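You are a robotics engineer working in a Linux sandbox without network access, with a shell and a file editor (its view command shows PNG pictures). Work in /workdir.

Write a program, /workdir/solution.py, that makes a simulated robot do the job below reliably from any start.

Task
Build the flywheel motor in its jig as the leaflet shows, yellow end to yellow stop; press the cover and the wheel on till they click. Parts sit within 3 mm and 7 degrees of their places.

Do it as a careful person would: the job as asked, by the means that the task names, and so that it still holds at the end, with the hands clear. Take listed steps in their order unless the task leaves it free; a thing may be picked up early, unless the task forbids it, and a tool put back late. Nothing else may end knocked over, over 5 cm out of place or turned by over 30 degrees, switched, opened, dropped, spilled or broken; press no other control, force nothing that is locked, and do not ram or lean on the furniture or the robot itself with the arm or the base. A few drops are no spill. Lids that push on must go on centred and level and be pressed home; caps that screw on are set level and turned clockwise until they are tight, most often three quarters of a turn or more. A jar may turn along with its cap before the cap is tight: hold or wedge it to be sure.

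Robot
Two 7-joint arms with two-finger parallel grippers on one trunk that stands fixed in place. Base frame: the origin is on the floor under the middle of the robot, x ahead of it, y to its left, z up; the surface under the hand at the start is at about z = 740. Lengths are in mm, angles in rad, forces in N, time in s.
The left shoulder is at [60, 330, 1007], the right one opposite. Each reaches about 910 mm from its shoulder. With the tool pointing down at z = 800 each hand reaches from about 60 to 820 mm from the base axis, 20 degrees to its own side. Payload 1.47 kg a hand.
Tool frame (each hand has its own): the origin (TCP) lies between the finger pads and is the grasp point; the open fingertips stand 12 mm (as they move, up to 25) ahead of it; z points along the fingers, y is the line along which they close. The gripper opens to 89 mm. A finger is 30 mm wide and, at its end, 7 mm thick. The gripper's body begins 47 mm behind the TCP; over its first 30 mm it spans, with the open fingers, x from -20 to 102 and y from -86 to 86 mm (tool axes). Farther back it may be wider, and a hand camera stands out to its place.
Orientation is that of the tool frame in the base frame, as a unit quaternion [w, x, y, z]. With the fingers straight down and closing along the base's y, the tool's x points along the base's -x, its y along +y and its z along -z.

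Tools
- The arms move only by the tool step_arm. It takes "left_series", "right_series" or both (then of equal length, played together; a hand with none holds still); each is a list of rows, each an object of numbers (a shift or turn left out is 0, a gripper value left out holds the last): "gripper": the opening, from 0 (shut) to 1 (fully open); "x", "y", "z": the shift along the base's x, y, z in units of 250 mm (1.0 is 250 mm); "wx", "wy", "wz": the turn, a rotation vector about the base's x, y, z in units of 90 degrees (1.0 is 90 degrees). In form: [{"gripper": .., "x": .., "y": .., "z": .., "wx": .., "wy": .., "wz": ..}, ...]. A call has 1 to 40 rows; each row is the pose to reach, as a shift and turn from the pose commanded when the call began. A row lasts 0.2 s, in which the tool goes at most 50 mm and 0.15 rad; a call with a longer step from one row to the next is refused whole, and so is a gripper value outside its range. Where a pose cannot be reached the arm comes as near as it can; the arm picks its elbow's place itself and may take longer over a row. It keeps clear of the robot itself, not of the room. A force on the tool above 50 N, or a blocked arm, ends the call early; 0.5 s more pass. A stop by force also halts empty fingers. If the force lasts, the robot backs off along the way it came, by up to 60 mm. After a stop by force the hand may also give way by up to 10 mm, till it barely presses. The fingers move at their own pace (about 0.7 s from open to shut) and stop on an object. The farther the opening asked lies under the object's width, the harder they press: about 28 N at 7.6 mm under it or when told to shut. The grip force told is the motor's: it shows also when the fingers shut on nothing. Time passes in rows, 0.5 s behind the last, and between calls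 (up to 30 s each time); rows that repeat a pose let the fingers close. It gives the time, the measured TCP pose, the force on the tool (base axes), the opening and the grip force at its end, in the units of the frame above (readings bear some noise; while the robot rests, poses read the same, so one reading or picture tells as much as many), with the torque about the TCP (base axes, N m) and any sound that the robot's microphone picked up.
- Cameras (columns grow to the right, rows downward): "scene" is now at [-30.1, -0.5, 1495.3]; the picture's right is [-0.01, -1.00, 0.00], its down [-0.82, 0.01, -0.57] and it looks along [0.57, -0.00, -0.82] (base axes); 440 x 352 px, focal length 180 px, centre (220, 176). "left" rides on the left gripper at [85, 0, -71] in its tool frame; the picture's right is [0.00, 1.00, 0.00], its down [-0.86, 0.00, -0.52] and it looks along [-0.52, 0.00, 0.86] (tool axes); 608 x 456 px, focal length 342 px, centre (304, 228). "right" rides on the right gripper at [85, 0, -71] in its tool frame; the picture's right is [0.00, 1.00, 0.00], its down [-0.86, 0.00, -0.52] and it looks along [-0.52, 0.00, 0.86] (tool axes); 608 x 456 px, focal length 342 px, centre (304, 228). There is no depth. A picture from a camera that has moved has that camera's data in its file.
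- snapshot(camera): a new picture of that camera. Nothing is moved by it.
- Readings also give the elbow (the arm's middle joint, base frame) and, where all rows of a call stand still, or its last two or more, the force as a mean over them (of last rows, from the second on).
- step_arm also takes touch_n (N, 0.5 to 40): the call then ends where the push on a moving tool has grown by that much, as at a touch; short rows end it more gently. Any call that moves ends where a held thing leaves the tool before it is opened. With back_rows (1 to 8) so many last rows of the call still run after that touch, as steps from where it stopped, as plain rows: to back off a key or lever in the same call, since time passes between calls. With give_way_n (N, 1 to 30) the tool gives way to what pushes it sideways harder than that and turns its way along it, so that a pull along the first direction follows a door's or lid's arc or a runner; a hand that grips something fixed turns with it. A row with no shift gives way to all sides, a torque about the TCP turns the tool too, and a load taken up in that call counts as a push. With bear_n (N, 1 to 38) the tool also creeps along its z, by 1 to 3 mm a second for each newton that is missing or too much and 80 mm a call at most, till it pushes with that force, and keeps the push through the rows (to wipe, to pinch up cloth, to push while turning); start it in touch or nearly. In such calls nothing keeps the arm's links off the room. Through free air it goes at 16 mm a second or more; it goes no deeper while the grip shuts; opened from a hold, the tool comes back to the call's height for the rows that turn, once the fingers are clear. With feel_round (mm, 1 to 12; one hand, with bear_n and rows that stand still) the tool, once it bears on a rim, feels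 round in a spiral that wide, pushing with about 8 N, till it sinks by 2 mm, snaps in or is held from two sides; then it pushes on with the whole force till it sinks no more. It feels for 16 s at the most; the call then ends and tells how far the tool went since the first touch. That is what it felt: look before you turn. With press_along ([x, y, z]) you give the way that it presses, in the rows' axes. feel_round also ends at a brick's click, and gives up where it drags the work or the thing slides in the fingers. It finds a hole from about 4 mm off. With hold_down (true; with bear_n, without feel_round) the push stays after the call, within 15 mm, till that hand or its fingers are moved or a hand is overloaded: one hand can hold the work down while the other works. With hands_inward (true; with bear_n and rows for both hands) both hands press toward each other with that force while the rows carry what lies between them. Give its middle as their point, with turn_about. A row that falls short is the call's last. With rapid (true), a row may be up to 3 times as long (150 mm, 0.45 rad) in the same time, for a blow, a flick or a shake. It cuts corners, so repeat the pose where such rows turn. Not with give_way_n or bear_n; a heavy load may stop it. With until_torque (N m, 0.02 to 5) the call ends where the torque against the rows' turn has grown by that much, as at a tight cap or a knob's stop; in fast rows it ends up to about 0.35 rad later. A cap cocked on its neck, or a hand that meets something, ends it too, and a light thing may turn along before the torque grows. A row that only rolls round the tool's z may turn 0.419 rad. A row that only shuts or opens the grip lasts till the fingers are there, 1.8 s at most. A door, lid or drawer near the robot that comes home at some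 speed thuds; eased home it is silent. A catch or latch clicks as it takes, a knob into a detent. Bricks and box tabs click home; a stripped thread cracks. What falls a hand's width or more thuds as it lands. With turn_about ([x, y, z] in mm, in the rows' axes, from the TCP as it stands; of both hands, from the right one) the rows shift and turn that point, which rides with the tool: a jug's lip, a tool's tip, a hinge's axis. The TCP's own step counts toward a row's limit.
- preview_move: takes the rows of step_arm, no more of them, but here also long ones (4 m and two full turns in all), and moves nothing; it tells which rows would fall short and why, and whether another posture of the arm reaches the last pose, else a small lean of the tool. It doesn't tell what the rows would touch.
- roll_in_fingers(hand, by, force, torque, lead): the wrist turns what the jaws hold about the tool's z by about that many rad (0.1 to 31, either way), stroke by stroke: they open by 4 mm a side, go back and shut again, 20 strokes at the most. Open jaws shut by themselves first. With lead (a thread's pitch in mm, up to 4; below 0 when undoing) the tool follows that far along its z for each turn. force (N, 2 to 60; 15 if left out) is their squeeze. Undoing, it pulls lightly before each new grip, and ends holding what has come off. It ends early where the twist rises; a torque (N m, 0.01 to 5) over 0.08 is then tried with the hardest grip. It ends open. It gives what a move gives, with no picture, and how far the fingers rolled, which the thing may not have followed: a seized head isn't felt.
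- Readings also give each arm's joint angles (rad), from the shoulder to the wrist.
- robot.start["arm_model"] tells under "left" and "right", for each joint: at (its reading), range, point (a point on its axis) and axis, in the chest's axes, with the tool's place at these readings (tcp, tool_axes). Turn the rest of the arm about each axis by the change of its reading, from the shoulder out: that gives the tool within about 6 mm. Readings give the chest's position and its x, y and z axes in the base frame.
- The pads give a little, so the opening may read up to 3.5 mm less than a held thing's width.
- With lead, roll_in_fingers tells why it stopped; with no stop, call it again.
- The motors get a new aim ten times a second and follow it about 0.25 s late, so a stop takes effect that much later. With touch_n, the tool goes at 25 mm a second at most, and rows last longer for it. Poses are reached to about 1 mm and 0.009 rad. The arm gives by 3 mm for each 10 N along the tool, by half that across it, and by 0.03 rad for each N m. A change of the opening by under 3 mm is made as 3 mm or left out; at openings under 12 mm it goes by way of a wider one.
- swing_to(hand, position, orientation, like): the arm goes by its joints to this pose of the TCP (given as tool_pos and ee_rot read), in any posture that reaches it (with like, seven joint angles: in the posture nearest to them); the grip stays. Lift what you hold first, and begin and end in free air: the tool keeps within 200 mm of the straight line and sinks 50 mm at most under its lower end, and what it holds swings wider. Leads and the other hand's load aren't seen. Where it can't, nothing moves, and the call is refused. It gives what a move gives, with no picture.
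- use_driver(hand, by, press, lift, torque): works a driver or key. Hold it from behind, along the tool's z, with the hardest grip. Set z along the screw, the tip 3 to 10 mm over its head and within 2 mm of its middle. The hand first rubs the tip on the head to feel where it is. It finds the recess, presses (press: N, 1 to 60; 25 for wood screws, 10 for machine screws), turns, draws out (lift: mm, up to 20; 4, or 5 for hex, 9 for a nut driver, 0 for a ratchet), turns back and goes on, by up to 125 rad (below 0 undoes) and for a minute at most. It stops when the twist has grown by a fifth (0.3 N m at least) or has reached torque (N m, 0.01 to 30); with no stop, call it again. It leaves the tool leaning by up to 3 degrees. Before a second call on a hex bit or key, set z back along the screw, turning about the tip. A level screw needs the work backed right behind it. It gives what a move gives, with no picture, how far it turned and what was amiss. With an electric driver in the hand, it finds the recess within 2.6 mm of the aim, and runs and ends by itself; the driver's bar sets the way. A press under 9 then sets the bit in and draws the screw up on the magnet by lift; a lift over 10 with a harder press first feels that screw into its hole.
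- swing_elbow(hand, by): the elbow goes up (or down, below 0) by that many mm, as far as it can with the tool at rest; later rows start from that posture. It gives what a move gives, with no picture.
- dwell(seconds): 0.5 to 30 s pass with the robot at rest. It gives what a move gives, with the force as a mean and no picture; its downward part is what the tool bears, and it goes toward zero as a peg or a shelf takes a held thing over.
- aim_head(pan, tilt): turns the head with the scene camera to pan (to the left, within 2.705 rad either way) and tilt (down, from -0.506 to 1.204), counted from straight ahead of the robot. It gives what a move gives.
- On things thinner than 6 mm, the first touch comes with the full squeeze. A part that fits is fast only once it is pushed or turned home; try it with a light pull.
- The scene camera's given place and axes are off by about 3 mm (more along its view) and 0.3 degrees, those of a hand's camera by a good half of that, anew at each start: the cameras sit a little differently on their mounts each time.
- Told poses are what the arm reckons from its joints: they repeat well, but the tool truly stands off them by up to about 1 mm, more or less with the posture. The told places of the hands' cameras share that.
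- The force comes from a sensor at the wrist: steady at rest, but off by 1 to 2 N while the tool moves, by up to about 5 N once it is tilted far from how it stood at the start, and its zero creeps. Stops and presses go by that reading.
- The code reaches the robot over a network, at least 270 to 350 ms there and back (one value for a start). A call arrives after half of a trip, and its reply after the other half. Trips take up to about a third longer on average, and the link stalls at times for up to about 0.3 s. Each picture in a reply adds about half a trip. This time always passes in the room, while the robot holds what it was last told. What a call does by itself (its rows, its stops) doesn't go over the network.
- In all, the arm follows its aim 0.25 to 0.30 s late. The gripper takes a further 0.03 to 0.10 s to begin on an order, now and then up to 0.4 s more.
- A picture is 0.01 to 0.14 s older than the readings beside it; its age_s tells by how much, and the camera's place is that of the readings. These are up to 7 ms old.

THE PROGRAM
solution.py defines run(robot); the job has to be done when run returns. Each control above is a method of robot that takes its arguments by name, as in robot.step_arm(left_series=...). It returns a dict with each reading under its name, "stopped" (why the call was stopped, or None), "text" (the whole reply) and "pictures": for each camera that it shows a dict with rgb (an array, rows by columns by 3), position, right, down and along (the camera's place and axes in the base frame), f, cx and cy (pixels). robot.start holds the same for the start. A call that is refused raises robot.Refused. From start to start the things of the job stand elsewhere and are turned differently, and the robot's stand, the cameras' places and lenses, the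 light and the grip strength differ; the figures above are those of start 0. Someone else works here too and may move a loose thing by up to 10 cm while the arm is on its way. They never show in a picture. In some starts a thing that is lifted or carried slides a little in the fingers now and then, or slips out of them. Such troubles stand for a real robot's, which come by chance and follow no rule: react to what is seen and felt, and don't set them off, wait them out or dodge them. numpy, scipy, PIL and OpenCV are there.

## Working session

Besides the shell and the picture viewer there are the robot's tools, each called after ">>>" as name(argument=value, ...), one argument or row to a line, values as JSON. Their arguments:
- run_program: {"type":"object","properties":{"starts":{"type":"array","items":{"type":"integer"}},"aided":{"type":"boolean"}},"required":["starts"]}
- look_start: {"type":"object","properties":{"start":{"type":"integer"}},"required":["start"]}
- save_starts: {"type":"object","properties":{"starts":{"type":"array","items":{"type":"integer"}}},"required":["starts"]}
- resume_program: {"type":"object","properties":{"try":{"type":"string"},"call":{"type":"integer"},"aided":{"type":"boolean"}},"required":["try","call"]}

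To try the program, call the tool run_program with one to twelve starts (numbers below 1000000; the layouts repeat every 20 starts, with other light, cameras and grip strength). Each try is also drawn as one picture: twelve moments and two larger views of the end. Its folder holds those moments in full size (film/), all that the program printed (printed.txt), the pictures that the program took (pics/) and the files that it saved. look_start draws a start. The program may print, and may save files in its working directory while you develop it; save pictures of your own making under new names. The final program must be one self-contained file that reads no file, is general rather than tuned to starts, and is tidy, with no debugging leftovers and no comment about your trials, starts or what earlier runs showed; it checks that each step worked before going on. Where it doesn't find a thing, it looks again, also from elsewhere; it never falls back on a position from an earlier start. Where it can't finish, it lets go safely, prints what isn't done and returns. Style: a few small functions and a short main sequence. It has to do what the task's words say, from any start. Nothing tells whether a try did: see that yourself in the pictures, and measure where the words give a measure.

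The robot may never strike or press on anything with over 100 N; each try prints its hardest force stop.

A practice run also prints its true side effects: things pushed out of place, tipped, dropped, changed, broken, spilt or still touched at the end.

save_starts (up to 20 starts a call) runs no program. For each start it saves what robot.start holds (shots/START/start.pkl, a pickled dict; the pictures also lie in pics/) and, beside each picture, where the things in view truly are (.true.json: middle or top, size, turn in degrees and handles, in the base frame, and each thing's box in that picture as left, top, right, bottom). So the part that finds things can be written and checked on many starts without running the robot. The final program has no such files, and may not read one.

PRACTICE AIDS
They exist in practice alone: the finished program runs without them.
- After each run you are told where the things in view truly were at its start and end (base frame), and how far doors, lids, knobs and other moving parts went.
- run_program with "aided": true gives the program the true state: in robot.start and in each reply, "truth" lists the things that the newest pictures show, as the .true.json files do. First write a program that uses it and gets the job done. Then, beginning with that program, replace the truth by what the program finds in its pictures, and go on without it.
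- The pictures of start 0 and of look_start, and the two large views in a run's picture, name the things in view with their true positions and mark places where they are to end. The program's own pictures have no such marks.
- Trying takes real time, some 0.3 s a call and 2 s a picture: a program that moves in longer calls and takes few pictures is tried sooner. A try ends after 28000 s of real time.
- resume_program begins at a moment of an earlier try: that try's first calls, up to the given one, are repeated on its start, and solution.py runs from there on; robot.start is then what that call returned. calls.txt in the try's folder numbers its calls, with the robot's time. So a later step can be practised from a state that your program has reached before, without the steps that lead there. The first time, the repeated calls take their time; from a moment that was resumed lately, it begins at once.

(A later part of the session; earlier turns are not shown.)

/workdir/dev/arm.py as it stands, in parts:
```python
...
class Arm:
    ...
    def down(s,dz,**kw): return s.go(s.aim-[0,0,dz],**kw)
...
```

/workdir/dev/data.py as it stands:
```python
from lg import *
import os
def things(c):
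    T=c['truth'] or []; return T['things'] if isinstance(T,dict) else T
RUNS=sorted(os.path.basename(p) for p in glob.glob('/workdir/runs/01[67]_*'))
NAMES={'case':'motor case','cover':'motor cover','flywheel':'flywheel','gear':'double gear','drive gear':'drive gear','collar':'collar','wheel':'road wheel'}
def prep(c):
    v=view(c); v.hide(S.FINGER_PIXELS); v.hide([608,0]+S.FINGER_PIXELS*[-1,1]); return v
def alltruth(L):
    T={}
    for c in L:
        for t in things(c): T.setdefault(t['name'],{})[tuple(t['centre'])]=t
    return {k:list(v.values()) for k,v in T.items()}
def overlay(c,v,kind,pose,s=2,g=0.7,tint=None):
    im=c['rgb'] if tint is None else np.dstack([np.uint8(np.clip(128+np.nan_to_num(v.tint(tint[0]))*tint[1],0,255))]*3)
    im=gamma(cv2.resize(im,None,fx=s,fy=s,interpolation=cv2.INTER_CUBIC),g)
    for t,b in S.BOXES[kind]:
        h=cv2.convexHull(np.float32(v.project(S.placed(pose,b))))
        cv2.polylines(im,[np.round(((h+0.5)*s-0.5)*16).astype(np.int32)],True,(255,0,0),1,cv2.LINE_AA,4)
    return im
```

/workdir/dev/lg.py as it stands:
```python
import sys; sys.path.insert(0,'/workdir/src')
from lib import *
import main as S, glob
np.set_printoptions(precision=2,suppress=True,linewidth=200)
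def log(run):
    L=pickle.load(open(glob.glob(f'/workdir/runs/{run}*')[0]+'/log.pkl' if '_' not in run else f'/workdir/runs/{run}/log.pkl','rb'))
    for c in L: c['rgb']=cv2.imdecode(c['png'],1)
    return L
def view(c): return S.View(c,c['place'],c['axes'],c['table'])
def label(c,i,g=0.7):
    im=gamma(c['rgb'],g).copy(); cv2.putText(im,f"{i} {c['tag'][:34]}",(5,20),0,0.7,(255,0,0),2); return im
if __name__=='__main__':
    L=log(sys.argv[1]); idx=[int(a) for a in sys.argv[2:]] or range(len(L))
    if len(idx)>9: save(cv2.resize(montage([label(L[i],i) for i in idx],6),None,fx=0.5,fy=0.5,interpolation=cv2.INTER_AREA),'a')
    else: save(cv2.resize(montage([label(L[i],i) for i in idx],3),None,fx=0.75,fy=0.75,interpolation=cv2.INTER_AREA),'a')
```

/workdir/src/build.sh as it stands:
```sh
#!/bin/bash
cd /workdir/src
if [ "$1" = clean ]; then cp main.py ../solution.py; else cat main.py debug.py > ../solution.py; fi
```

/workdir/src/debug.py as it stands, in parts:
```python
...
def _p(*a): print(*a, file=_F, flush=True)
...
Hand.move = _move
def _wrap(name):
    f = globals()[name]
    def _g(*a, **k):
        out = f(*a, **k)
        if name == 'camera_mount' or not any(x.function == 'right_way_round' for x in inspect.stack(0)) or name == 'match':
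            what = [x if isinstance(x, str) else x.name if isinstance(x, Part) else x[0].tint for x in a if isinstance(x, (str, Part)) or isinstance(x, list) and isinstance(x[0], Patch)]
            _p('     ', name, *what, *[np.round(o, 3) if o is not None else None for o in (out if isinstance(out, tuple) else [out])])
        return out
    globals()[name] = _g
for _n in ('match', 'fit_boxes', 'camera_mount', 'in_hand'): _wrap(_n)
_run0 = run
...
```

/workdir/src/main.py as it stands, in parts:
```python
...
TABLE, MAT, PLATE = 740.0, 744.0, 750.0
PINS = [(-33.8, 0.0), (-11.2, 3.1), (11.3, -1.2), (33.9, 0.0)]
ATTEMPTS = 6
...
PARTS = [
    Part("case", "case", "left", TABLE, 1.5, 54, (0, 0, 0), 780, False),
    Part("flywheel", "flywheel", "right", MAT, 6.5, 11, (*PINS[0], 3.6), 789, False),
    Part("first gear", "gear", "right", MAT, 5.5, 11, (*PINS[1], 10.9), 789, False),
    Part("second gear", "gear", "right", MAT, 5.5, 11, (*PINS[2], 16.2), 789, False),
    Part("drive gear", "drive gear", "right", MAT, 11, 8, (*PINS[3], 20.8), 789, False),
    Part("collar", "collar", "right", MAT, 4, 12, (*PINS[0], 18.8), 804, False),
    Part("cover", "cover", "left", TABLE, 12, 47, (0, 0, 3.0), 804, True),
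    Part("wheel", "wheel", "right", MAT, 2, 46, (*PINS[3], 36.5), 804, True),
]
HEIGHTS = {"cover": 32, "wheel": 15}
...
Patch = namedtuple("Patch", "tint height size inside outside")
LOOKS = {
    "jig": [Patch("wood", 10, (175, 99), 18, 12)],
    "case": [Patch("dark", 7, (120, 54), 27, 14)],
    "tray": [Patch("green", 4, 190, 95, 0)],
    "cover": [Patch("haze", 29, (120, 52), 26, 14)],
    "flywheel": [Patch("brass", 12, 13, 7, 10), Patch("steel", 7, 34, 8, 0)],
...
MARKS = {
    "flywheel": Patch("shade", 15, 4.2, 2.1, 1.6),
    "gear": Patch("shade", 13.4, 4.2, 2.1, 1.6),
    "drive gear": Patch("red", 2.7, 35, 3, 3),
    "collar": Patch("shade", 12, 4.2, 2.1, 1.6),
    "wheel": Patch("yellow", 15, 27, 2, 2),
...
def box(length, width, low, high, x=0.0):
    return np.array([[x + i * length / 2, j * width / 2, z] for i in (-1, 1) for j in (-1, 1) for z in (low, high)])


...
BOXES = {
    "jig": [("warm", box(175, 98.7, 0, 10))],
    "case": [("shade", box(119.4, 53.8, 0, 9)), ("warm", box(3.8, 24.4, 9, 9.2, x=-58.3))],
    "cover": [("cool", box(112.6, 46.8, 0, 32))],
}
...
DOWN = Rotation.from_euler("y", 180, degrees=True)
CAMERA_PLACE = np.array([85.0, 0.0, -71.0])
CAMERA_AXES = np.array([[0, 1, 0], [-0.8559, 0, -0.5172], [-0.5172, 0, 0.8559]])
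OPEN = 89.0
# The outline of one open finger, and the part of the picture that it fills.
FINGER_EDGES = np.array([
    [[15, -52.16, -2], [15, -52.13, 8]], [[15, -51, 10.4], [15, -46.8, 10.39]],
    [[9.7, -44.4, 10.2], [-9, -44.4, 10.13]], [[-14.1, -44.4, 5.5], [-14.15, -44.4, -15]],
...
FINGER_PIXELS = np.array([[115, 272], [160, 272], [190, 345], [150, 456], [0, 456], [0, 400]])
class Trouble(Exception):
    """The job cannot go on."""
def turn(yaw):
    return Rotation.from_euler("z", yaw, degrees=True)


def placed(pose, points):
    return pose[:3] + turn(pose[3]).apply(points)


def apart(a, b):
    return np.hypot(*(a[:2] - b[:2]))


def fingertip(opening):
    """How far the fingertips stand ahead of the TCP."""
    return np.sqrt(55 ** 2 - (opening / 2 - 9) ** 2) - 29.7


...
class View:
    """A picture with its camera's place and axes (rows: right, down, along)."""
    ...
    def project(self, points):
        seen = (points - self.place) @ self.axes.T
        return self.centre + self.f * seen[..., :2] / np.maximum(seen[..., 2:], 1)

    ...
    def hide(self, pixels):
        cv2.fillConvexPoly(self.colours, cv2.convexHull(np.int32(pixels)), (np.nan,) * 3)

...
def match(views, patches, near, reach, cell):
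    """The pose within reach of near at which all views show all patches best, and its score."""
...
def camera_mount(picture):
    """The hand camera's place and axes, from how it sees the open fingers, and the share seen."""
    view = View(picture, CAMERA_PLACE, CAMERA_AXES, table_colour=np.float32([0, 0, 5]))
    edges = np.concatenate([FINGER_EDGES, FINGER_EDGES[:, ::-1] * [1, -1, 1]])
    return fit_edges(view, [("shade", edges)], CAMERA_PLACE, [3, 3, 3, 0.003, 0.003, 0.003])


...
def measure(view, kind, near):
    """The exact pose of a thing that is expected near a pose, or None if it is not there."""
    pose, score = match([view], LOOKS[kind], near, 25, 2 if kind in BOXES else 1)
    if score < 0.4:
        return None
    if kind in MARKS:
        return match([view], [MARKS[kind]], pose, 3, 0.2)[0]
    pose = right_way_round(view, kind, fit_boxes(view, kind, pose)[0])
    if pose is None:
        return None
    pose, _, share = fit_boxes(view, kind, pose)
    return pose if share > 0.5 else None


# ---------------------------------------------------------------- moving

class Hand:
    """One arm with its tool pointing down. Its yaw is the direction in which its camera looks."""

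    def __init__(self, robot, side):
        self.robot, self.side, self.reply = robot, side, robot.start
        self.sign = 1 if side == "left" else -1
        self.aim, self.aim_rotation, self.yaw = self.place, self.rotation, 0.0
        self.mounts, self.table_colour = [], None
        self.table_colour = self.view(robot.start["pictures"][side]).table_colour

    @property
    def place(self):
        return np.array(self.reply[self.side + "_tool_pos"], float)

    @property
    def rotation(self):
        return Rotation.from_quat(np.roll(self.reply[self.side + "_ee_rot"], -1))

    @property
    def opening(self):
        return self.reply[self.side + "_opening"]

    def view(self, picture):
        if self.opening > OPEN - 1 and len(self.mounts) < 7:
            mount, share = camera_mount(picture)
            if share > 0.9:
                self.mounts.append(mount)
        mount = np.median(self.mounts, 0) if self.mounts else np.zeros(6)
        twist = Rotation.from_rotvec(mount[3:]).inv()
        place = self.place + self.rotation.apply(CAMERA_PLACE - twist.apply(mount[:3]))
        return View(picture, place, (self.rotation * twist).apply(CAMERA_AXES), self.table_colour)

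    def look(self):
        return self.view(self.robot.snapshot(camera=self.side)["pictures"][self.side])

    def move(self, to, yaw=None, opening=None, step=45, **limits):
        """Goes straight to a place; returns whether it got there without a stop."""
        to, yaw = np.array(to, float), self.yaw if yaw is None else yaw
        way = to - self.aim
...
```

View /workdir/view/a.png

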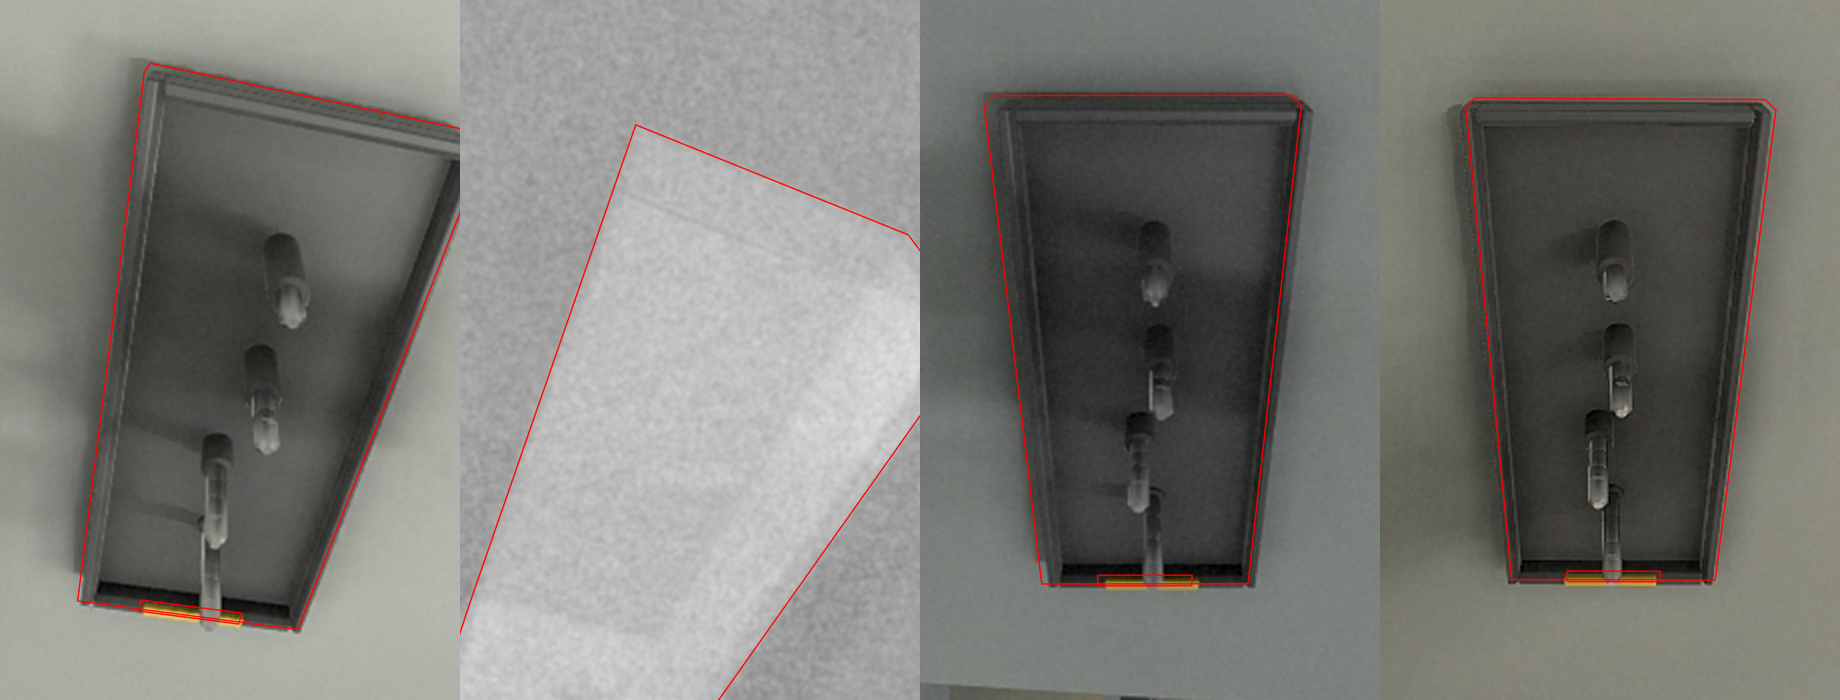

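```bash
cd /workdir; python - <<'E'
s=open('src/main.py').read()
def rep(a,b,n=1):
    global s
    assert s.count(a)>=1,a
    s=s.replace(a,b)
rep("return pose if share > 0.5 else None","return pose if share > 0.3 else None")
rep("(0, 0, 3.0), 804","(0, 0, 4.3), 804"); rep("(*PINS[3], 36.5)","(*PINS[3], 38.2)")
rep('''OPEN = 89.0
''','''OPEN = 89.0
# An elbow-up posture of the parked arm, from which the wrist has room to turn.
POSTURES = {"left": [0.5, -0.3, -0.3, 1.8, -0.1, 1.7, -2.2], "right": [1.1, -0.5, -0.7, 1.7, -0.3, 1.8, -1.9]}
''')
a=s.index("# ---------------------------------------------------------------- moving")
s=s[:a]+'''# ---------------------------------------------------------------- moving

class Hand:
    """One arm with its tool pointing down. Its yaw is the direction in which its camera looks."""

    def __init__(self, robot, side):
        self.robot, self.side, self.reply = robot, side, robot.start
        self.sign = 1 if side == "left" else -1
        self.shoulder = np.array([60, 330 * self.sign])
        self.mounts, self.table_colour = [], None
        self.table_colour = self.view(robot.start["pictures"][side]).table_colour
        self.take_stock()

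    @property
    def place(self):
        return np.array(self.reply[self.side + "_tool_pos"], float)

    @property
    def rotation(self):
        return Rotation.from_quat(np.roll(self.reply[self.side + "_ee_rot"], -1))

    @property
    def opening(self):
        return self.reply[self.side + "_opening"]

    def view(self, picture):
        if self.opening > OPEN - 1 and len(self.mounts) < 7:
            mount, share = camera_mount(picture)
            if share > 0.9:
                self.mounts.append(mount)
        mount = np.median(self.mounts, 0) if self.mounts else np.zeros(6)
        twist = Rotation.from_rotvec(mount[3:]).inv()
        place = self.place + self.rotation.apply(CAMERA_PLACE - twist.apply(mount[:3]))
        return View(picture, place, (self.rotation * twist).apply(CAMERA_AXES), self.table_colour)

    def look(self):
        return self.view(self.robot.snapshot(camera=self.side)["pictures"][self.side])

    def take_stock(self):
        """Takes the measured pose for the commanded one."""
        self.aim, self.aim_rotation = self.place, self.rotation
        self.yaw = self.wound((self.rotation * DOWN.inv()).as_rotvec(degrees=True)[2])

    def move(self, to, yaw=None, opening=None, step=45, **limits):
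        """Goes straight to a place; returns whether it got there without a stop."""
        to, yaw = np.array(to, float), self.yaw if yaw is None else yaw
        way = to - self.aim
        count = int(np.clip(np.ceil(max(np.linalg.norm(way) / step, abs(yaw - self.yaw) / 7.5)), 1, 40))
        rows = []
        for share in np.arange(1, count + 1) / count:
            rotation = turn(self.yaw + share * (yaw - self.yaw)) * DOWN
            values = np.r_[share * way / 250, (rotation * self.aim_rotation.inv()).as_rotvec() / (np.pi / 2)]
            rows.append(dict(zip(("x", "y", "z", "wx", "wy", "wz"), values.tolist())))
            if opening is not None:
                rows[-1]["gripper"] = min(opening / OPEN, 1.0)
        self.reply = self.robot.step_arm(**{self.side + "_series": rows}, **limits)
        self.aim, self.aim_rotation, self.yaw = to, rotation, yaw
        stopped = self.reply["stopped"]
        if stopped and "row's line" in stopped:
            self.aim = to + way * ((self.place - to) @ way) / (way @ way)
        elif stopped or np.linalg.norm(self.place - to) > 3:
            self.take_stock()
            return False
        return not stopped

    def level(self, z, **how):
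        return self.move([*self.aim[:2], z], **how)

    def grip(self, opening):
        self.move(self.aim, opening=opening)

    def feel_round(self):
        self.reply = self.robot.step_arm(**{self.side + "_series": [{}] * 3}, bear_n=5, feel_round=4)
        self.take_stock()

    def travel(self, to, yaw=None, opening=None):
        """Goes to a place with the empty hand, above everything on the table."""
        high = max(to[2], 850)
        for _ in range(3):
            if ((self.aim[2] > 840 or self.level(850)) and self.move([*to[:2], high], yaw, opening)
                    and (high == to[2] or self.move(to, step=20))):
                return
            if "force" in (self.reply["stopped"] or ""):
                break
        raise Trouble(f"the {self.side} arm was stopped on its way")

    def park(self):
        """Goes up and out of the way, and takes up its usual posture."""
        place, yaw = [420, 300 * self.sign, 1180], 45 * self.sign
        self.level(max(self.aim[2], 850))
        self.move(place, yaw, OPEN)
        orientation = np.roll((turn(yaw) * DOWN).as_quat(), 1).tolist()
        self.reply = self.robot.swing_to(hand=self.side, position=place, orientation=orientation,
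                                         like=POSTURES[self.side])
        self.take_stock()

    def wound(self, yaw):
        """The same yaw, counted the way that this wrist turns."""
        return self.sign * ((self.sign * yaw + 40) % 360 - 40)

    def holds(self, part):
        return abs(self.opening - part.width) < 3

    def wrist_yaw(self, pose):
        """The yaw along an oblong thing that keeps the wrist in its range."""
        least = np.degrees(np.arctan2(*(pose[:2] - self.shoulder)[::-1])) + 20
        return least + (pose[3] - least) % 180

    def within_reach(self, place):
        """The nearest place on the level that the raised hand reaches with ease."""
        out = place - self.shoulder
        return self.shoulder + out * min(1, 560 / np.linalg.norm(out))


# ---------------------------------------------------------------- the steps

def overview(robot, kind, near):
    """The rough pose of the jig or the tray, from the head's camera."""
    for pan in 0, -0.3, 0.3:
        robot.aim_head(pan=pan, tilt=0.95)
        picture = robot.snapshot(camera="scene")["pictures"]["scene"]
        scene = View(picture, picture["position"], [picture[axis] for axis in ("right", "down", "along")])
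        pose, score = match([scene], LOOKS[kind], np.array([*near, TABLE]), 220, 4)
        if score > 0.4:
            return pose
    raise Trouble(f"the {kind} is not to be seen")


def survey(hand, jig):
    """The jig's exact pose as this hand sees it."""
    yaw = 90 * hand.sign + (jig[3] % 180 - 90)
    for back, z in (12, 850), (12, 850), (30, 880), (10, 900):
        hand.travel(placed(np.r_[jig[:2], 0, yaw], [-back, 0, z]), yaw, OPEN)
        pose = measure(hand.look(), "jig", jig)
        if pose is not None and apart(pose, jig) < 4:
            return pose
        jig = jig if pose is None else pose
    raise Trouble("the jig cannot be made out")


def search(hand, part, jig, near):
    """A loose part's rough pose. Two views must agree, so that what the leaflet pictures does not count."""
    found, best = None, 0.5
    for dx, before, z, reach in (0, 50, 1000, 120), (-40, 160, 1040, 120), (0, -60, 1040, 220), (-100, 60, 1060, 260):
        x, y = hand.within_reach(near[:2] + [dx, -before * hand.sign])
        views = []
        for side in 50, -50:
            hand.travel([x + side, y, z], 90 * hand.sign, OPEN)
            views.append(hand.look())
            views[-1].hide(FINGER_PIXELS)
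            views[-1].hide([608, 0] + FINGER_PIXELS * [-1, 1])
            views[-1].hide(views[-1].project(placed(jig, box(120, 54, 10, 50))))
        oblong = part.kind in BOXES
        pose, score = match(views, LOOKS[part.kind], np.r_[near[:2], part.rest], reach + 160 * oblong, 4 if oblong else 2)
        if score > best:
            found, best = pose, score
        if best > 0.6:
            break
    if found is None:
        raise Trouble(f"the {part.name} is not to be found")
    return found


def hover(hand, part, pose):
    """Looks at a part from just above it; gives its exact pose, or None if it is gone."""
    yaw = hand.wrist_yaw(pose) if part.kind in BOXES else -90
    hand.travel([*pose[:2], 800], yaw, OPEN)
    return measure(hand.look(), part.kind, pose)


def in_hand(hand, part, expected):
    """The held part's pose from the tool; a round part's axis is looked at anew."""
    view = hand.look()
    if part.kind not in MARKS:
        return expected
    near = placed(np.r_[hand.place, hand.yaw], expected[:3])
    pose, score = match([view], [MARKS[part.kind]], near, 4, 0.2)
    return np.r_[turn(-hand.yaw).apply(pose[:3] - hand.place), 0]


def pick(hand, part, pose):
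    """Grips a part; gives its pose from the tool, or None."""
    yaw = hand.wrist_yaw(pose) if part.kind in BOXES else hand.yaw
    hand.move([*pose[:2], hand.aim[2]], yaw, part.width + 17)
    if not hand.level(pose[2] + part.grip + fingertip(part.width), step=3, touch_n=5):
        return None
    along = turn(-yaw).apply(pose[:3] - hand.place) * [1, 0, 1]
    hand.grip(0)
    if not hand.holds(part):
        hand.grip(part.width + 17)
        return None
    return in_hand(hand, part, np.r_[along, pose[3] - yaw if part.kind in BOXES else 0])


def carry(hand, part, held, target):
    """Brings a held part over the pose target; gives the tool's height for it to be there."""
    yaw = hand.wound(target[3] - held[3])
    goal = target[:3] - turn(yaw).apply(held[:3])
    high = part.clear - held[2]
    if hand.aim[2] < high - 1:
        hand.level(high, step=10)
    if hand.holds(part):
        hand.move([*goal[:2], high], yaw, step=25)
    return goal[2]


def lower(hand, z):
    """Lowers the hand till it touches; tells whether that was at the height z."""
    hand.level(z - 3, step=1.5, touch_n=4)
    return hand.place[2] < z + 2


def insert(hand, part, held, seat):
    """Sets a held part down in its seat, feeling for the way in; tells whether it got there."""
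    z = carry(hand, part, held, seat)
    if hand.holds(part):
        now = in_hand(hand, part, held)
        if apart(now, held) > 0.5:
            z = carry(hand, part, now, seat)
    if not hand.holds(part):
        return False
    lower(hand, z)
    for _ in range(3):
        before = hand.place[2]
        if before < z + 2 or not hand.holds(part):
            break
        hand.feel_round()
        if hand.place[2] > before - 1:
            break
    return hand.holds(part) and hand.place[2] < z + 2


def press(hand, part, seat):
    """Presses a part home with the shut fingertips; tells whether it snapped in."""
    top = seat[2] + HEIGHTS[part.kind] + fingertip(0)
    hand.level(top + 25, step=10)
    hand.move([*seat[:2], top + 25], opening=0)
    hand.level(top + 6, step=10)
    heard = False
    for force in 22, 32, 39:
        hand.level(top - 28, step=1, touch_n=force)
        heard = "snap" in hand.reply["text"]
        if heard:
            break
    hand.level(top + 25, step=10)
    return heard


def mount(hand, part, jig, near):
    for attempt in range(ATTEMPTS):
        jig = survey(hand, jig)
        seat = np.r_[placed(jig, np.add(part.seat, [0, 0, PLATE - TABLE])), jig[3]]
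        pose = hover(hand, part, search(hand, part, jig, near))
        held = None if pose is None else pick(hand, part, pose)
        if held is None:
            continue
        origin = np.r_[pose[:3], hand.yaw + held[3]]
        if insert(hand, part, held, seat):
            hand.grip(part.width + 10)
            if part.snaps and not press(hand, part, seat):
                raise Trouble(f"the {part.name} did not click")
            return jig
        if hand.holds(part):
            lower(hand, carry(hand, part, held, origin))
            hand.grip(part.width + 14)
    raise Trouble(f"the {part.name} did not go on")


def run(robot):
    hands = {side: Hand(robot, side) for side in ("left", "right")}
    hand = hands["left"]
    try:
        for side in hands:
            hands[side].park()
        jig = overview(robot, "jig", [530, 0])
        tray = overview(robot, "tray", jig[:2] + [0, -250])
        for part in PARTS:
            if hand.side != part.side:
                hand.park()
            hand = hands[part.side]
            jig = mount(hand, part, jig, tray if part.rest == MAT else jig + [-20, 200, 0, 0])
        survey(hand, jig)
    except (Trouble, robot.Refused) as trouble:
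        print("Not done:", trouble)
    hand.park()
'''
open('src/main.py','w').write(s)
d=open('src/debug.py').read()
d=d.replace("def _wrap(name):",'''_feel0 = Hand.feel_round
def _feel(self):
    _feel0(self); r = self.reply
    _p('%5.0f FEEL at' % r['time_s'], self.place, r[self.side + '_wrist_force'], self.opening, (r['stopped'] or '')[:90], [l for l in r['text'].split('\\n') if 'first touch' in l or 'heard' in l])
Hand.feel_round = _feel
_park0 = Hand.park
def _park(self):
    _park0(self); r = self.reply
    _p('%5.0f PARK' % r['time_s'], self.side, self.place, round(self.yaw, 1), np.round(r[self.side + '_joint angles'], 1), r['stopped'])
Hand.park = _park
def _wrap(name):''')
d=d.replace("('match', 'fit_boxes', 'camera_mount', 'in_hand')","('match', 'fit_boxes', 'camera_mount', 'in_hand', 'insert', 'press')")
d=d.replace("x[0].tint for x in a","x[0].tint for x in a").replace("        if name == 'camera_mount' or not any(x.function == 'right_way_round' for x in inspect.stack(0)) or name == 'match':","        if True:")
open('src/debug.py','w').write(d)
E
src/build.sh; cd dev; cat > t27.py <<'E'
from data import *
for r in RUNS:
    L=log(r); c=L[0]; v=view(c); T=alltruth(L)
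    j,s=S.match([v],S.LOOKS['jig'],np.array([530,0,740]),220,4); t,s2=S.match([v],S.LOOKS['tray'],np.r_[j[:2]+[0,-250],740],220,4)
    print(r[-3:],j,round(s,2),t[:2]-T['gear tray'][0]['centre'][:2],round(s2,2))
E
python t27.py
```

```text
100 [541.   8. 740.  90.] 0.65 [-15.35   6.97] 0.73
101 [540.4 -48.8 740.   90. ] 0.62 [-8.51  6.62] 0.74
102 [496.4 -83.2 740.   90. ] 0.65 [-7.25 18.24] 0.74
103 [599.6   8.8 740.   90. ] 0.66 [1.09 9.8 ] 0.75
104 [590.   4. 740.  90.] 0.59 [-6.13 -0.56] 0.77
105 [544. 114. 740.  90.] 0.63 [-5.11 13.89] 0.74
106 [553.  60. 740.  90.] 0.63 [ 1.65 13.46] 0.74
107 [492.  10. 740.  90.] 0.67 [-7.36 13.79] 0.73
108 [602.8  58.4 740.   90. ] 0.63 [-4.98 11.78] 0.75
109 [ 558. -100.  740.   90.] 0.6 [8.36 1.45] 0.75
110 [544.4   8.8 740.   90. ] 0.62 [-1.72 12.18] 0.74
111 [544.  10. 740.  90.] 0.65 [-1.02  7.68] 0.74
112 [596.  10. 740.  90.] 0.61 [-18.37  81.35] 0.25
113 [545.  60. 740.  90.] 0.65 [-2.2  12.19] 0.75
114 [596.   6. 740.  90.] 0.63 [-5.19 10.47] 0.74
115 [556. -86. 740.  90.] 0.61 [ 6.7 15.2] 0.74
116 [544.67 -45.33 740.    90.  ] 0.67 [-55.65 230.84] 0.01
117 [552. -42. 740.  90.] 0.62 [-1.03 12.02] 0.74
118 [599.   8. 740.  90.] 0.63 [-1.78 10.58] 0.75
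119 [549.2 -42.4 740.   90. ] 0.61 [-29.9  185.82] 0.01
```

>>> run_program(
  starts=[112,1,3,6],
  aided=true,
)

```text
start 112: the program crashed; ended at 47 s after 25 calls; force stops 0; side effects: none; picture: runs/018_start112/film.png
truly, at the start (base frame, mm): motor case middle [707.0, 221.0, 755.0], turned 67.0 degrees; flywheel middle [651.0, -160.0, 751.0], turned -79.0 degrees; double gear middle [664.0, -219.0, 750.0], turned -39.0 degrees; double gear middle [584.0, -175.0, 750.0], turned 1.0 degrees; drive gear middle [673.0, -278.0, 757.0], turned 41.0 degrees; collar middle [594.0, -230.0, 750.0], turned -79.0 degrees; motor cover middle [486.0, 181.0, 756.0], turned 173.0 degrees; road wheel middle [606.0, -287.0, 751.0], turned -79.0 degrees; blue cub middle [569.0, -650.0, 762.0], turned -90.0 degrees; yellow cub middle [569.0, -700.0, 762.0], turned -76.0 degrees; cub tray middle [570.0, -700.0, 748.0], turned -90.0 degrees
truly, at the end (base frame, mm): motor case middle [686.0, 180.0, 755.0], turned 107.0 degrees; flywheel middle [651.0, -160.0, 751.0], turned -79.0 degrees; double gear middle [664.0, -219.0, 750.0], turned -39.0 degrees; double gear middle [584.0, -175.0, 750.0], turned 1.0 degrees; drive gear middle [673.0, -278.0, 757.0], turned 41.0 degrees; collar middle [594.0, -230.0, 750.0], turned -79.0 degrees; motor cover middle [486.0, 181.0, 756.0], turned 173.0 degrees; road wheel middle [606.0, -287.0, 751.0], turned -79.0 degrees; leaflet middle [891.0, 88.0, 873.0], turned -87.0 degrees; gear tray middle [630.0, -226.0, 748.0], turned -79.0 degrees
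Traceback (most recent call last):
  File "solution.py", line 627, in run
    try: _run0(robot)
         ~~~~~^^^^^^^
  File "solution.py", line 572, in run
    jig = mount(hand, part, jig, tray if part.rest == MAT else jig + [-20, 200, 0, 0])
  File "solution.py", line 549, in mount
    if insert(hand, part, held, seat):
       ~~~~~~^^^^^^^^^^^^^^^^^^^^^^^^
  File "solution.py", line 621, in _g
    _p('     ', name, *what, *[np.round(o, 3) if o is not None else None for o in (out if isinstance(out, tuple) else [out])])
                               ~~~~~~~~^^^^^^
numpy._core._exceptions._UFuncOutputCastingError: Cannot cast ufunc 'multiply' output from dtype('float64') to dtype('bool') with casting rule 'same_kind'

start 1: the program crashed; ended at 51 s after 29 calls; force stops 0; side effects: motor case is still touched; picture: runs/018_start1/film.png
truly, at the start (base frame, mm): motor case middle [573.0, 144.0, 755.0], turned 103.0 degrees; flywheel middle [584.0, -246.0, 751.0], turned -94.0 degrees; double gear middle [581.0, -306.0, 750.0], turned -54.0 degrees; double gear middle [516.0, -243.0, 750.0], turned -14.0 degrees; drive gear middle [573.0, -366.0, 757.0], turned 26.0 degrees; collar middle [511.0, -298.0, 750.0], turned -94.0 degrees; motor cover middle [540.0, 279.0, 756.0], turned 8.0 degrees; road wheel middle [507.0, -356.0, 751.0], turned -94.0 degrees; gear tray middle [546.0, -303.0, 748.0], turned -94.0 degrees
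truly, at the end (base frame, mm): motor case middle [550.0, -41.0, 766.0], turned -90.0 degrees; flywheel middle [584.0, -246.0, 751.0], turned -94.0 degrees; double gear middle [581.0, -306.0, 750.0], turned -54.0 degrees; double gear middle [516.0, -243.0, 750.0], turned -14.0 degrees; drive gear middle [573.0, -366.0, 757.0], turned 26.0 degrees; collar middle [511.0, -298.0, 750.0], turned -94.0 degrees; road wheel middle [507.0, -356.0, 751.0], turned -94.0 degrees; gear tray middle [546.0, -303.0, 748.0], turned -94.0 degrees; leaflet middle [824.0, -5.0, 873.0], turned -96.0 degrees
Traceback (most recent call last):
numpy._core._exceptions._UFuncOutputCastingError: Cannot cast ufunc 'multiply' output from dtype('float64') to dtype('bool') with casting rule 'same_kind'

During handling of the above exception, another exception occurred:

Traceback (most recent call last):
  File "solution.py", line 627, in run
    try: _run0(robot)
         ~~~~~^^^^^^^
  File "solution.py", line 572, in run
    jig = mount(hand, part, jig, tray if part.rest == MAT else jig + [-20, 200, 0, 0])
  File "solution.py", line 549, in mount
    if insert(hand, part, held, seat):
       ~~~~~~^^^^^^^^^^^^^^^^^^^^^^^^
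  File "solution.py", line 621, in _g
    _p('     ', name, *what, *[np.round(o, 3) if o is not None else None for o in (out if isinstance(out, tuple) else [out])])
                               ~~~~~~~~^^^^^^
numpy._core._exceptions._UFuncOutputCastingError: Cannot cast ufunc 'multiply' output from dtype('float64') to dtype('bool') with casting rule 'same_kind'

start 3: the program crashed; ended at 86 s after 41 calls; force stops 0; side effects: motor case is still touched; picture: runs/018_start3/film.png
truly, at the start (base frame, mm): motor case middle [540.0, 305.0, 755.0], turned 156.0 degrees; flywheel middle [606.0, -159.0, 751.0], turned -109.0 degrees; double gear middle [589.0, -217.0, 750.0], turned -69.0 degrees; double gear middle [541.0, -139.0, 750.0], turned -29.0 degrees; drive gear middle [567.0, -273.0, 757.0], turned 11.0 degrees; collar middle [523.0, -191.0, 750.0], turned -109.0 degrees; motor cover middle [513.0, 154.0, 756.0], turned 64.0 degrees; road wheel middle [505.0, -247.0, 751.0], turned -109.0 degrees; gear tray middle [556.0, -206.0, 748.0], turned -109.0 degrees; leaflet middle [908.0, 81.0, 873.0], turned -81.0 degrees
truly, at the end (base frame, mm): motor case middle [600.0, 10.0, 766.0], turned -90.0 degrees; flywheel middle [606.0, -159.0, 751.0], turned -109.0 degrees; double gear middle [589.0, -217.0, 750.0], turned -69.0 degrees; double gear middle [541.0, -139.0, 750.0], turned -29.0 degrees; drive gear middle [567.0, -273.0, 757.0], turned 11.0 degrees; collar middle [523.0, -191.0, 750.0], turned -109.0 degrees; motor cover middle [513.0, 154.0, 756.0], turned 64.0 degrees; road wheel middle [505.0, -247.0, 751.0], turned -109.0 degrees; gear tray middle [556.0, -206.0, 748.0], turned -109.0 degrees; leaflet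 middle [908.0, 81.0, 873.0], turned -81.0 degrees
Traceback (most recent call last):
numpy._core._exceptions._UFuncOutputCastingError: Cannot cast ufunc 'multiply' output from dtype('float64') to dtype('bool') with casting rule 'same_kind'

During handling of the above exception, another exception occurred:

Traceback (most recent call last):
  File "solution.py", line 627, in run
    try: _run0(robot)
         ~~~~~^^^^^^^
  File "solution.py", line 572, in run
    jig = mount(hand, part, jig, tray if part.rest == MAT else jig + [-20, 200, 0, 0])
  File "solution.py", line 549, in mount
    if insert(hand, part, held, seat):
       ~~~~~~^^^^^^^^^^^^^^^^^^^^^^^^
  File "solution.py", line 621, in _g
    _p('     ', name, *what, *[np.round(o, 3) if o is not None else None for o in (out if isinstance(out, tuple) else [out])])
                               ~~~~~~~~^^^^^^
numpy._core._exceptions._UFuncOutputCastingError: Cannot cast ufunc 'multiply' output from dtype('float64') to dtype('bool') with casting rule 'same_kind'

start 6: the program crashed; ended at 53 s after 28 calls; force stops 0; side effects: motor case is still touched; picture: runs/018_start6/film.png
truly, at the start (base frame, mm): motor case middle [556.0, 304.0, 755.0], turned 171.0 degrees; flywheel middle [549.0, -180.0, 751.0], turned -87.0 degrees; double gear middle [554.0, -240.0, 750.0], turned -47.0 degrees; double gear middle [481.0, -185.0, 750.0], turned -7.0 degrees; drive gear middle [555.0, -300.0, 757.0], turned 33.0 degrees; collar middle [483.0, -240.0, 750.0], turned -87.0 degrees; motor cover middle [407.0, 92.0, 756.0], turned 116.0 degrees; road wheel middle [488.0, -299.0, 751.0], turned -87.0 degrees; gear tray middle [519.0, -241.0, 748.0], turned -87.0 degrees; leaflet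 middle [793.0, 37.0, 873.0], turned -80.0 degrees
truly, at the end (base frame, mm): motor case middle [550.0, 59.0, 766.0], turned -90.0 degrees; flywheel middle [549.0, -180.0, 751.0], turned -87.0 degrees; double gear middle [554.0, -240.0, 750.0], turned -47.0 degrees; double gear middle [481.0, -185.0, 750.0], turned -7.0 degrees; drive gear middle [555.0, -300.0, 757.0], turned 33.0 degrees; collar middle [483.0, -240.0, 750.0], turned -87.0 degrees; motor cover middle [407.0, 92.0, 756.0], turned 116.0 degrees; road wheel middle [488.0, -299.0, 751.0], turned -87.0 degrees; leaflet middle [793.0, 37.0, 873.0], turned -80.0 degrees; gear tray middle [519.0, -241.0, 748.0], turned -87.0 degrees
Traceback (most recent call last):
numpy._core._exceptions._UFuncOutputCastingError: Cannot cast ufunc 'multiply' output from dtype('float64') to dtype('bool') with casting rule 'same_kind'

During handling of the above exception, another exception occurred:

Traceback (most recent call last):
  File "solution.py", line 627, in run
    try: _run0(robot)
         ~~~~~^^^^^^^
  File "solution.py", line 572, in run
    jig = mount(hand, part, jig, tray if part.rest == MAT else jig + [-20, 200, 0, 0])
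  File "solution.py", line 549, in mount
    if insert(hand, part, held, seat):
       ~~~~~~^^^^^^^^^^^^^^^^^^^^^^^^
  File "solution.py", line 621, in _g
    _p('     ', name, *what, *[np.round(o, 3) if o is not None else None for o in (out if isinstance(out, tuple) else [out])])
                               ~~~~~~~~^^^^^^
numpy._core._exceptions._UFuncOutputCastingError: Cannot cast ufunc 'multiply' output from dtype('float64') to dtype('bool') with casting rule 'same_kind'
```

```bash
cd /workdir; sed -i 's/np.round(o, 3) if o is not None else None/np.round(o, 2) if isinstance(o, (np.ndarray, float, np.floating)) else o/' src/debug.py; src/build.sh; cat > dev/p.sh <<'E'
#!/bin/bash
f=/workdir/runs/$1/dbg.txt; [ -f $f ] || f=/workdir/runs/$1/printed.txt
grep -v -E "camera_mount|match warm" $f | sed -E "s/; the commanded pose is now the measured one//; s/stopped in row ([0-9]+) \((left|right) hand\):/r\1/; s/\{'touch_n': ([0-9]+)\}/t\1/; s/ +/ /g; s/<mount//; s/ el \[[^]]*\]//; s/'(left|right) joints allow[^']*'//" | if [ "$2" = q ]; then cat; else sed -E 's/ q [-0-9.,]+//'; fi
E
dev/p.sh 018_start112 | tail -12 | cut -c1-220; echo; dev/p.sh 018_start3 | tail -36 | cut -c1-220
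```

```text
 32 l case:travel<hover to [705.6 222.8 800. ] yaw 70.0 err [-0.5 0.2 0.1] F [0.1, -0.1, 0.2] op 88.8 
 look 3 case:hover
 match dark [706.24 221.6 740. 70. ] 0.676
 fit_boxes case [706.69 220.56 740. 67.17] 0.0 0.578
 fit_boxes case [706.69 220.57 740. 67.17] 0.0 0.59
 34 l case:pick to [706.7 220.6 800. ] yaw 67.2 err [-0.6 0.1 0.3] F [0.0, -0.1, 0.2] op 70.8 
 38 l case:level<pick to [706.7 220.6 763.8] yaw 67.2 err [-0.3 -0.4 0.1] F [0.1, -0.3, -0.1] op 70.8 t5 
 41 l case:grip<pick to [706.7 220.6 763.8] yaw 67.2 err [-0.2 -0.3 0.4] F [0.2, -0.3, -0.1] op 54.0 
 look 4 case:in_hand<pick
 in_hand case [ 0.46 -0. -23.9 0. ]
 44 l case:level<carry<insert to [706.7 220.6 803.9] yaw 67.2 err [-0.2 0.1 0.2] F [-0.1, -0.1, -0.3] op 54.0 
 47 l case:carry<insert to [599.7 10.4 803.9] yaw 129.4 err [ 74.1 146. 1. ] F [0.0, 0.0, 0.2] op 0.0 STOP r9 the held thing left the tool 

 look 3 case:search
 match dark [538. 304.86 740. 155. ] 0.698
 30 l case:travel<hover to [538. 304.9 850. ] yaw 155.0 err [0.8 0.1 0.8] F [0.3, 0.2, 0.1] op 88.8 
 32 l case:travel<hover to [538. 304.9 800. ] yaw 155.0 err [0.8 0.3 0. ] F [0.3, 0.3, 0.0] op 88.8 
 look 4 case:hover
 match dark [541. 281.52 740. 150. ] 0.408
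 fit_boxes case [540.6 279.02 740. 149.74] 0.0 0.271
 34 l case:level<travel<survey to [538. 304.9 850. ] yaw 155.0 err [-0.1 -0.2 0.7] F [0.5, 0.3, -0.4] op 88.8 
 37 l case:travel<survey to [599.4 -2.8 850. ] yaw 90.0 err [ 0.6 -0.9 0.4] F [-0.4, 0.6, 0.1] op 88.8 
 38 l case:travel<survey to [599.4 -2.8 850. ] yaw 90.0 err [ 0.8 -0.4 0. ] F [0.1, 0.3, 0.4] op 88.8 
 look 5 case:survey
 match wood [599.35 9.2 740. 90. ] 0.81
 fit_boxes jig [599.39 9.37 740. 90.13] 0.0 0.994
 fit_boxes jig [599.39 9.37 740. 270.13] 0.0 0.994
 40 l case:travel<search to [ 620. 156. 1000.] yaw 90.0 err [0.7 0.1 0.9] F [0.3, -0.1, -0.3] op 88.8 
 look 6 case:search
 43 l case:travel<search to [ 520. 156. 1000.] yaw 90.0 err [-0.1 0. -0.2] F [-0.1, 0.2, -0.1] op 88.8 
 look 7 case:search
 match dark [581.2 255.6 740. 155. ] 0.798
 46 l case:travel<hover to [581.2 255.6 850. ] yaw 155.0 err [ 0.6 -0.1 0.4] F [0.2, 0.2, 0.0] op 88.8 
 48 l case:travel<hover to [581.2 255.6 800. ] yaw 155.0 err [ 0.2 -0.7 0.4] F [0.1, 0.0, -0.2] op 88.8 
 look 8 case:hover
 match dark [581.43 256.42 740. 155. ] 0.779
 fit_boxes case [583.4 254.36 740. 156.51] 0.0 0.552
 fit_boxes case [583.4 254.36 740. 156.52] 0.0 0.559
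 50 l case:pick to [583.4 254.4 800. ] yaw 156.5 err [ 0.3 -0.6 0.7] F [0.5, 0.1, 0.1] op 70.8 
 54 l case:level<pick to [583.4 254.4 763.8] yaw 156.5 err [0.2 0.2 0.8] F [-0.1, 0.0, -0.2] op 70.8 t5 
 56 l case:grip<pick to [583.4 254.4 763.8] yaw 156.5 err [ 0.5 -0.5 1. ] F [-0.5, 0.2, 2.4] op 54.0 
 look 9 case:in_hand<pick
 in_hand case [ 0.09 0. -24.6 0. ]
 58 l case:level<carry<insert to [583.4 254.4 804.6] yaw 156.5 err [ 0.7 -0.4 0.2] F [0.2, -0.1, -0.4] op 54.0 
 62 l case:carry<insert to [599.4 9.5 804.6] yaw 270.1 err [ 0.3 -0.2 0.9] F [0.1, -0.1, -0.2] op 54.0 
 look 10 case:in_hand<insert
 in_hand case [ 0.09 0. -24.6 0. ]
 68 l case:level<lower<insert to [599.4 9.5 771.6] yaw 270.1 err [0.9 0.3 6. ] F [-0.2, 0.3, -0.6] op 54.0 t4 STOP r21 touch 
 86 FEEL at [599.7 11.9 774.3] [2.0, -3.8, 3.3] 54.5 ['the left tool went since the first touch: [-0.8, 1.9, -0.3]']
```

```bash
cd /workdir/dev; cat > t28.py <<'E'
from data import *
from main import Patch
items=[]
for r in RUNS+['013_start0','013_start1','013_start3','013_start4','013_start5','013_start6','018_start3','018_start112','018_start1','018_start6']:
    cs=[c for c in log(r) if c['tag']=='hover motor case' or c['tag'].startswith('case:hover')]; c=cs[-1]; v=view(c); v.place[2]+=r<'018'
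    t=[t for t in things(c) if t['name']=='motor case'][0]
    if np.hypot(*(np.array(t['centre'][:2])-c['tool'][:2]))>10: continue
    p=S.measure(v,'case',np.r_[t['centre'][:2],740]); T=np.r_[t['centre'][:2],740]
    sg=np.sign(np.cos(np.radians(p[3]-c['yaw'])))
    al=lambda q: S.turn(-c['yaw']).apply(np.r_[q[:2]-T[:2],0])[0]
    m,sc=S.match([v],[Patch('warm',9.5,4,2,3)],S.placed(p,[-58.3,0,0]),4,0.2); m=m+np.r_[S.turn(p[3]).apply([58.3,0,0]),0]
    items.append([sg,al(p),al(m),sc])
a=np.array(items)
for sg in (1,-1): b=a[a[:,0]==sg]; print(sg,len(b),b.mean(0),b.std(0)); print(b[:,1:].T)
E
python t28.py
```

```text
1 18 [ 1.   -0.62 -1.13  0.66] [0.   0.56 0.5  0.02]
[[-0.27 -0.31 -0.74 -1.29 -0.11 -0.95 -1.39 -0.02 -0.62  0.03  0.42 -0.53 -0.12 -1.33 -0.63 -0.51 -1.12 -1.64]
 [-0.83 -0.65 -1.08 -1.67 -0.78 -1.45 -1.99 -0.68 -1.2  -0.35 -0.57 -0.99 -0.62 -1.79 -0.96 -1.04 -1.55 -2.1 ]
 [ 0.66  0.66  0.67  0.66  0.65  0.64  0.67  0.66  0.65  0.64  0.68  0.66  0.67  0.62  0.69  0.67  0.66  0.63]]
-1 11 [-1.   -0.44 -0.65  0.67] [0.   0.58 0.57 0.03]
[[-0.37 -0.84 -0.33 -1.14  0.71  0.39  0.05 -0.76 -0.59 -1.21 -0.74]
 [-0.7  -0.91  0.49 -1.15  0.42 -0.75 -0.91 -1.35 -0.99 -0.95 -0.37]
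 [ 0.62  0.69  0.67  0.71  0.61  0.69  0.7   0.68  0.64  0.69  0.66]]
```

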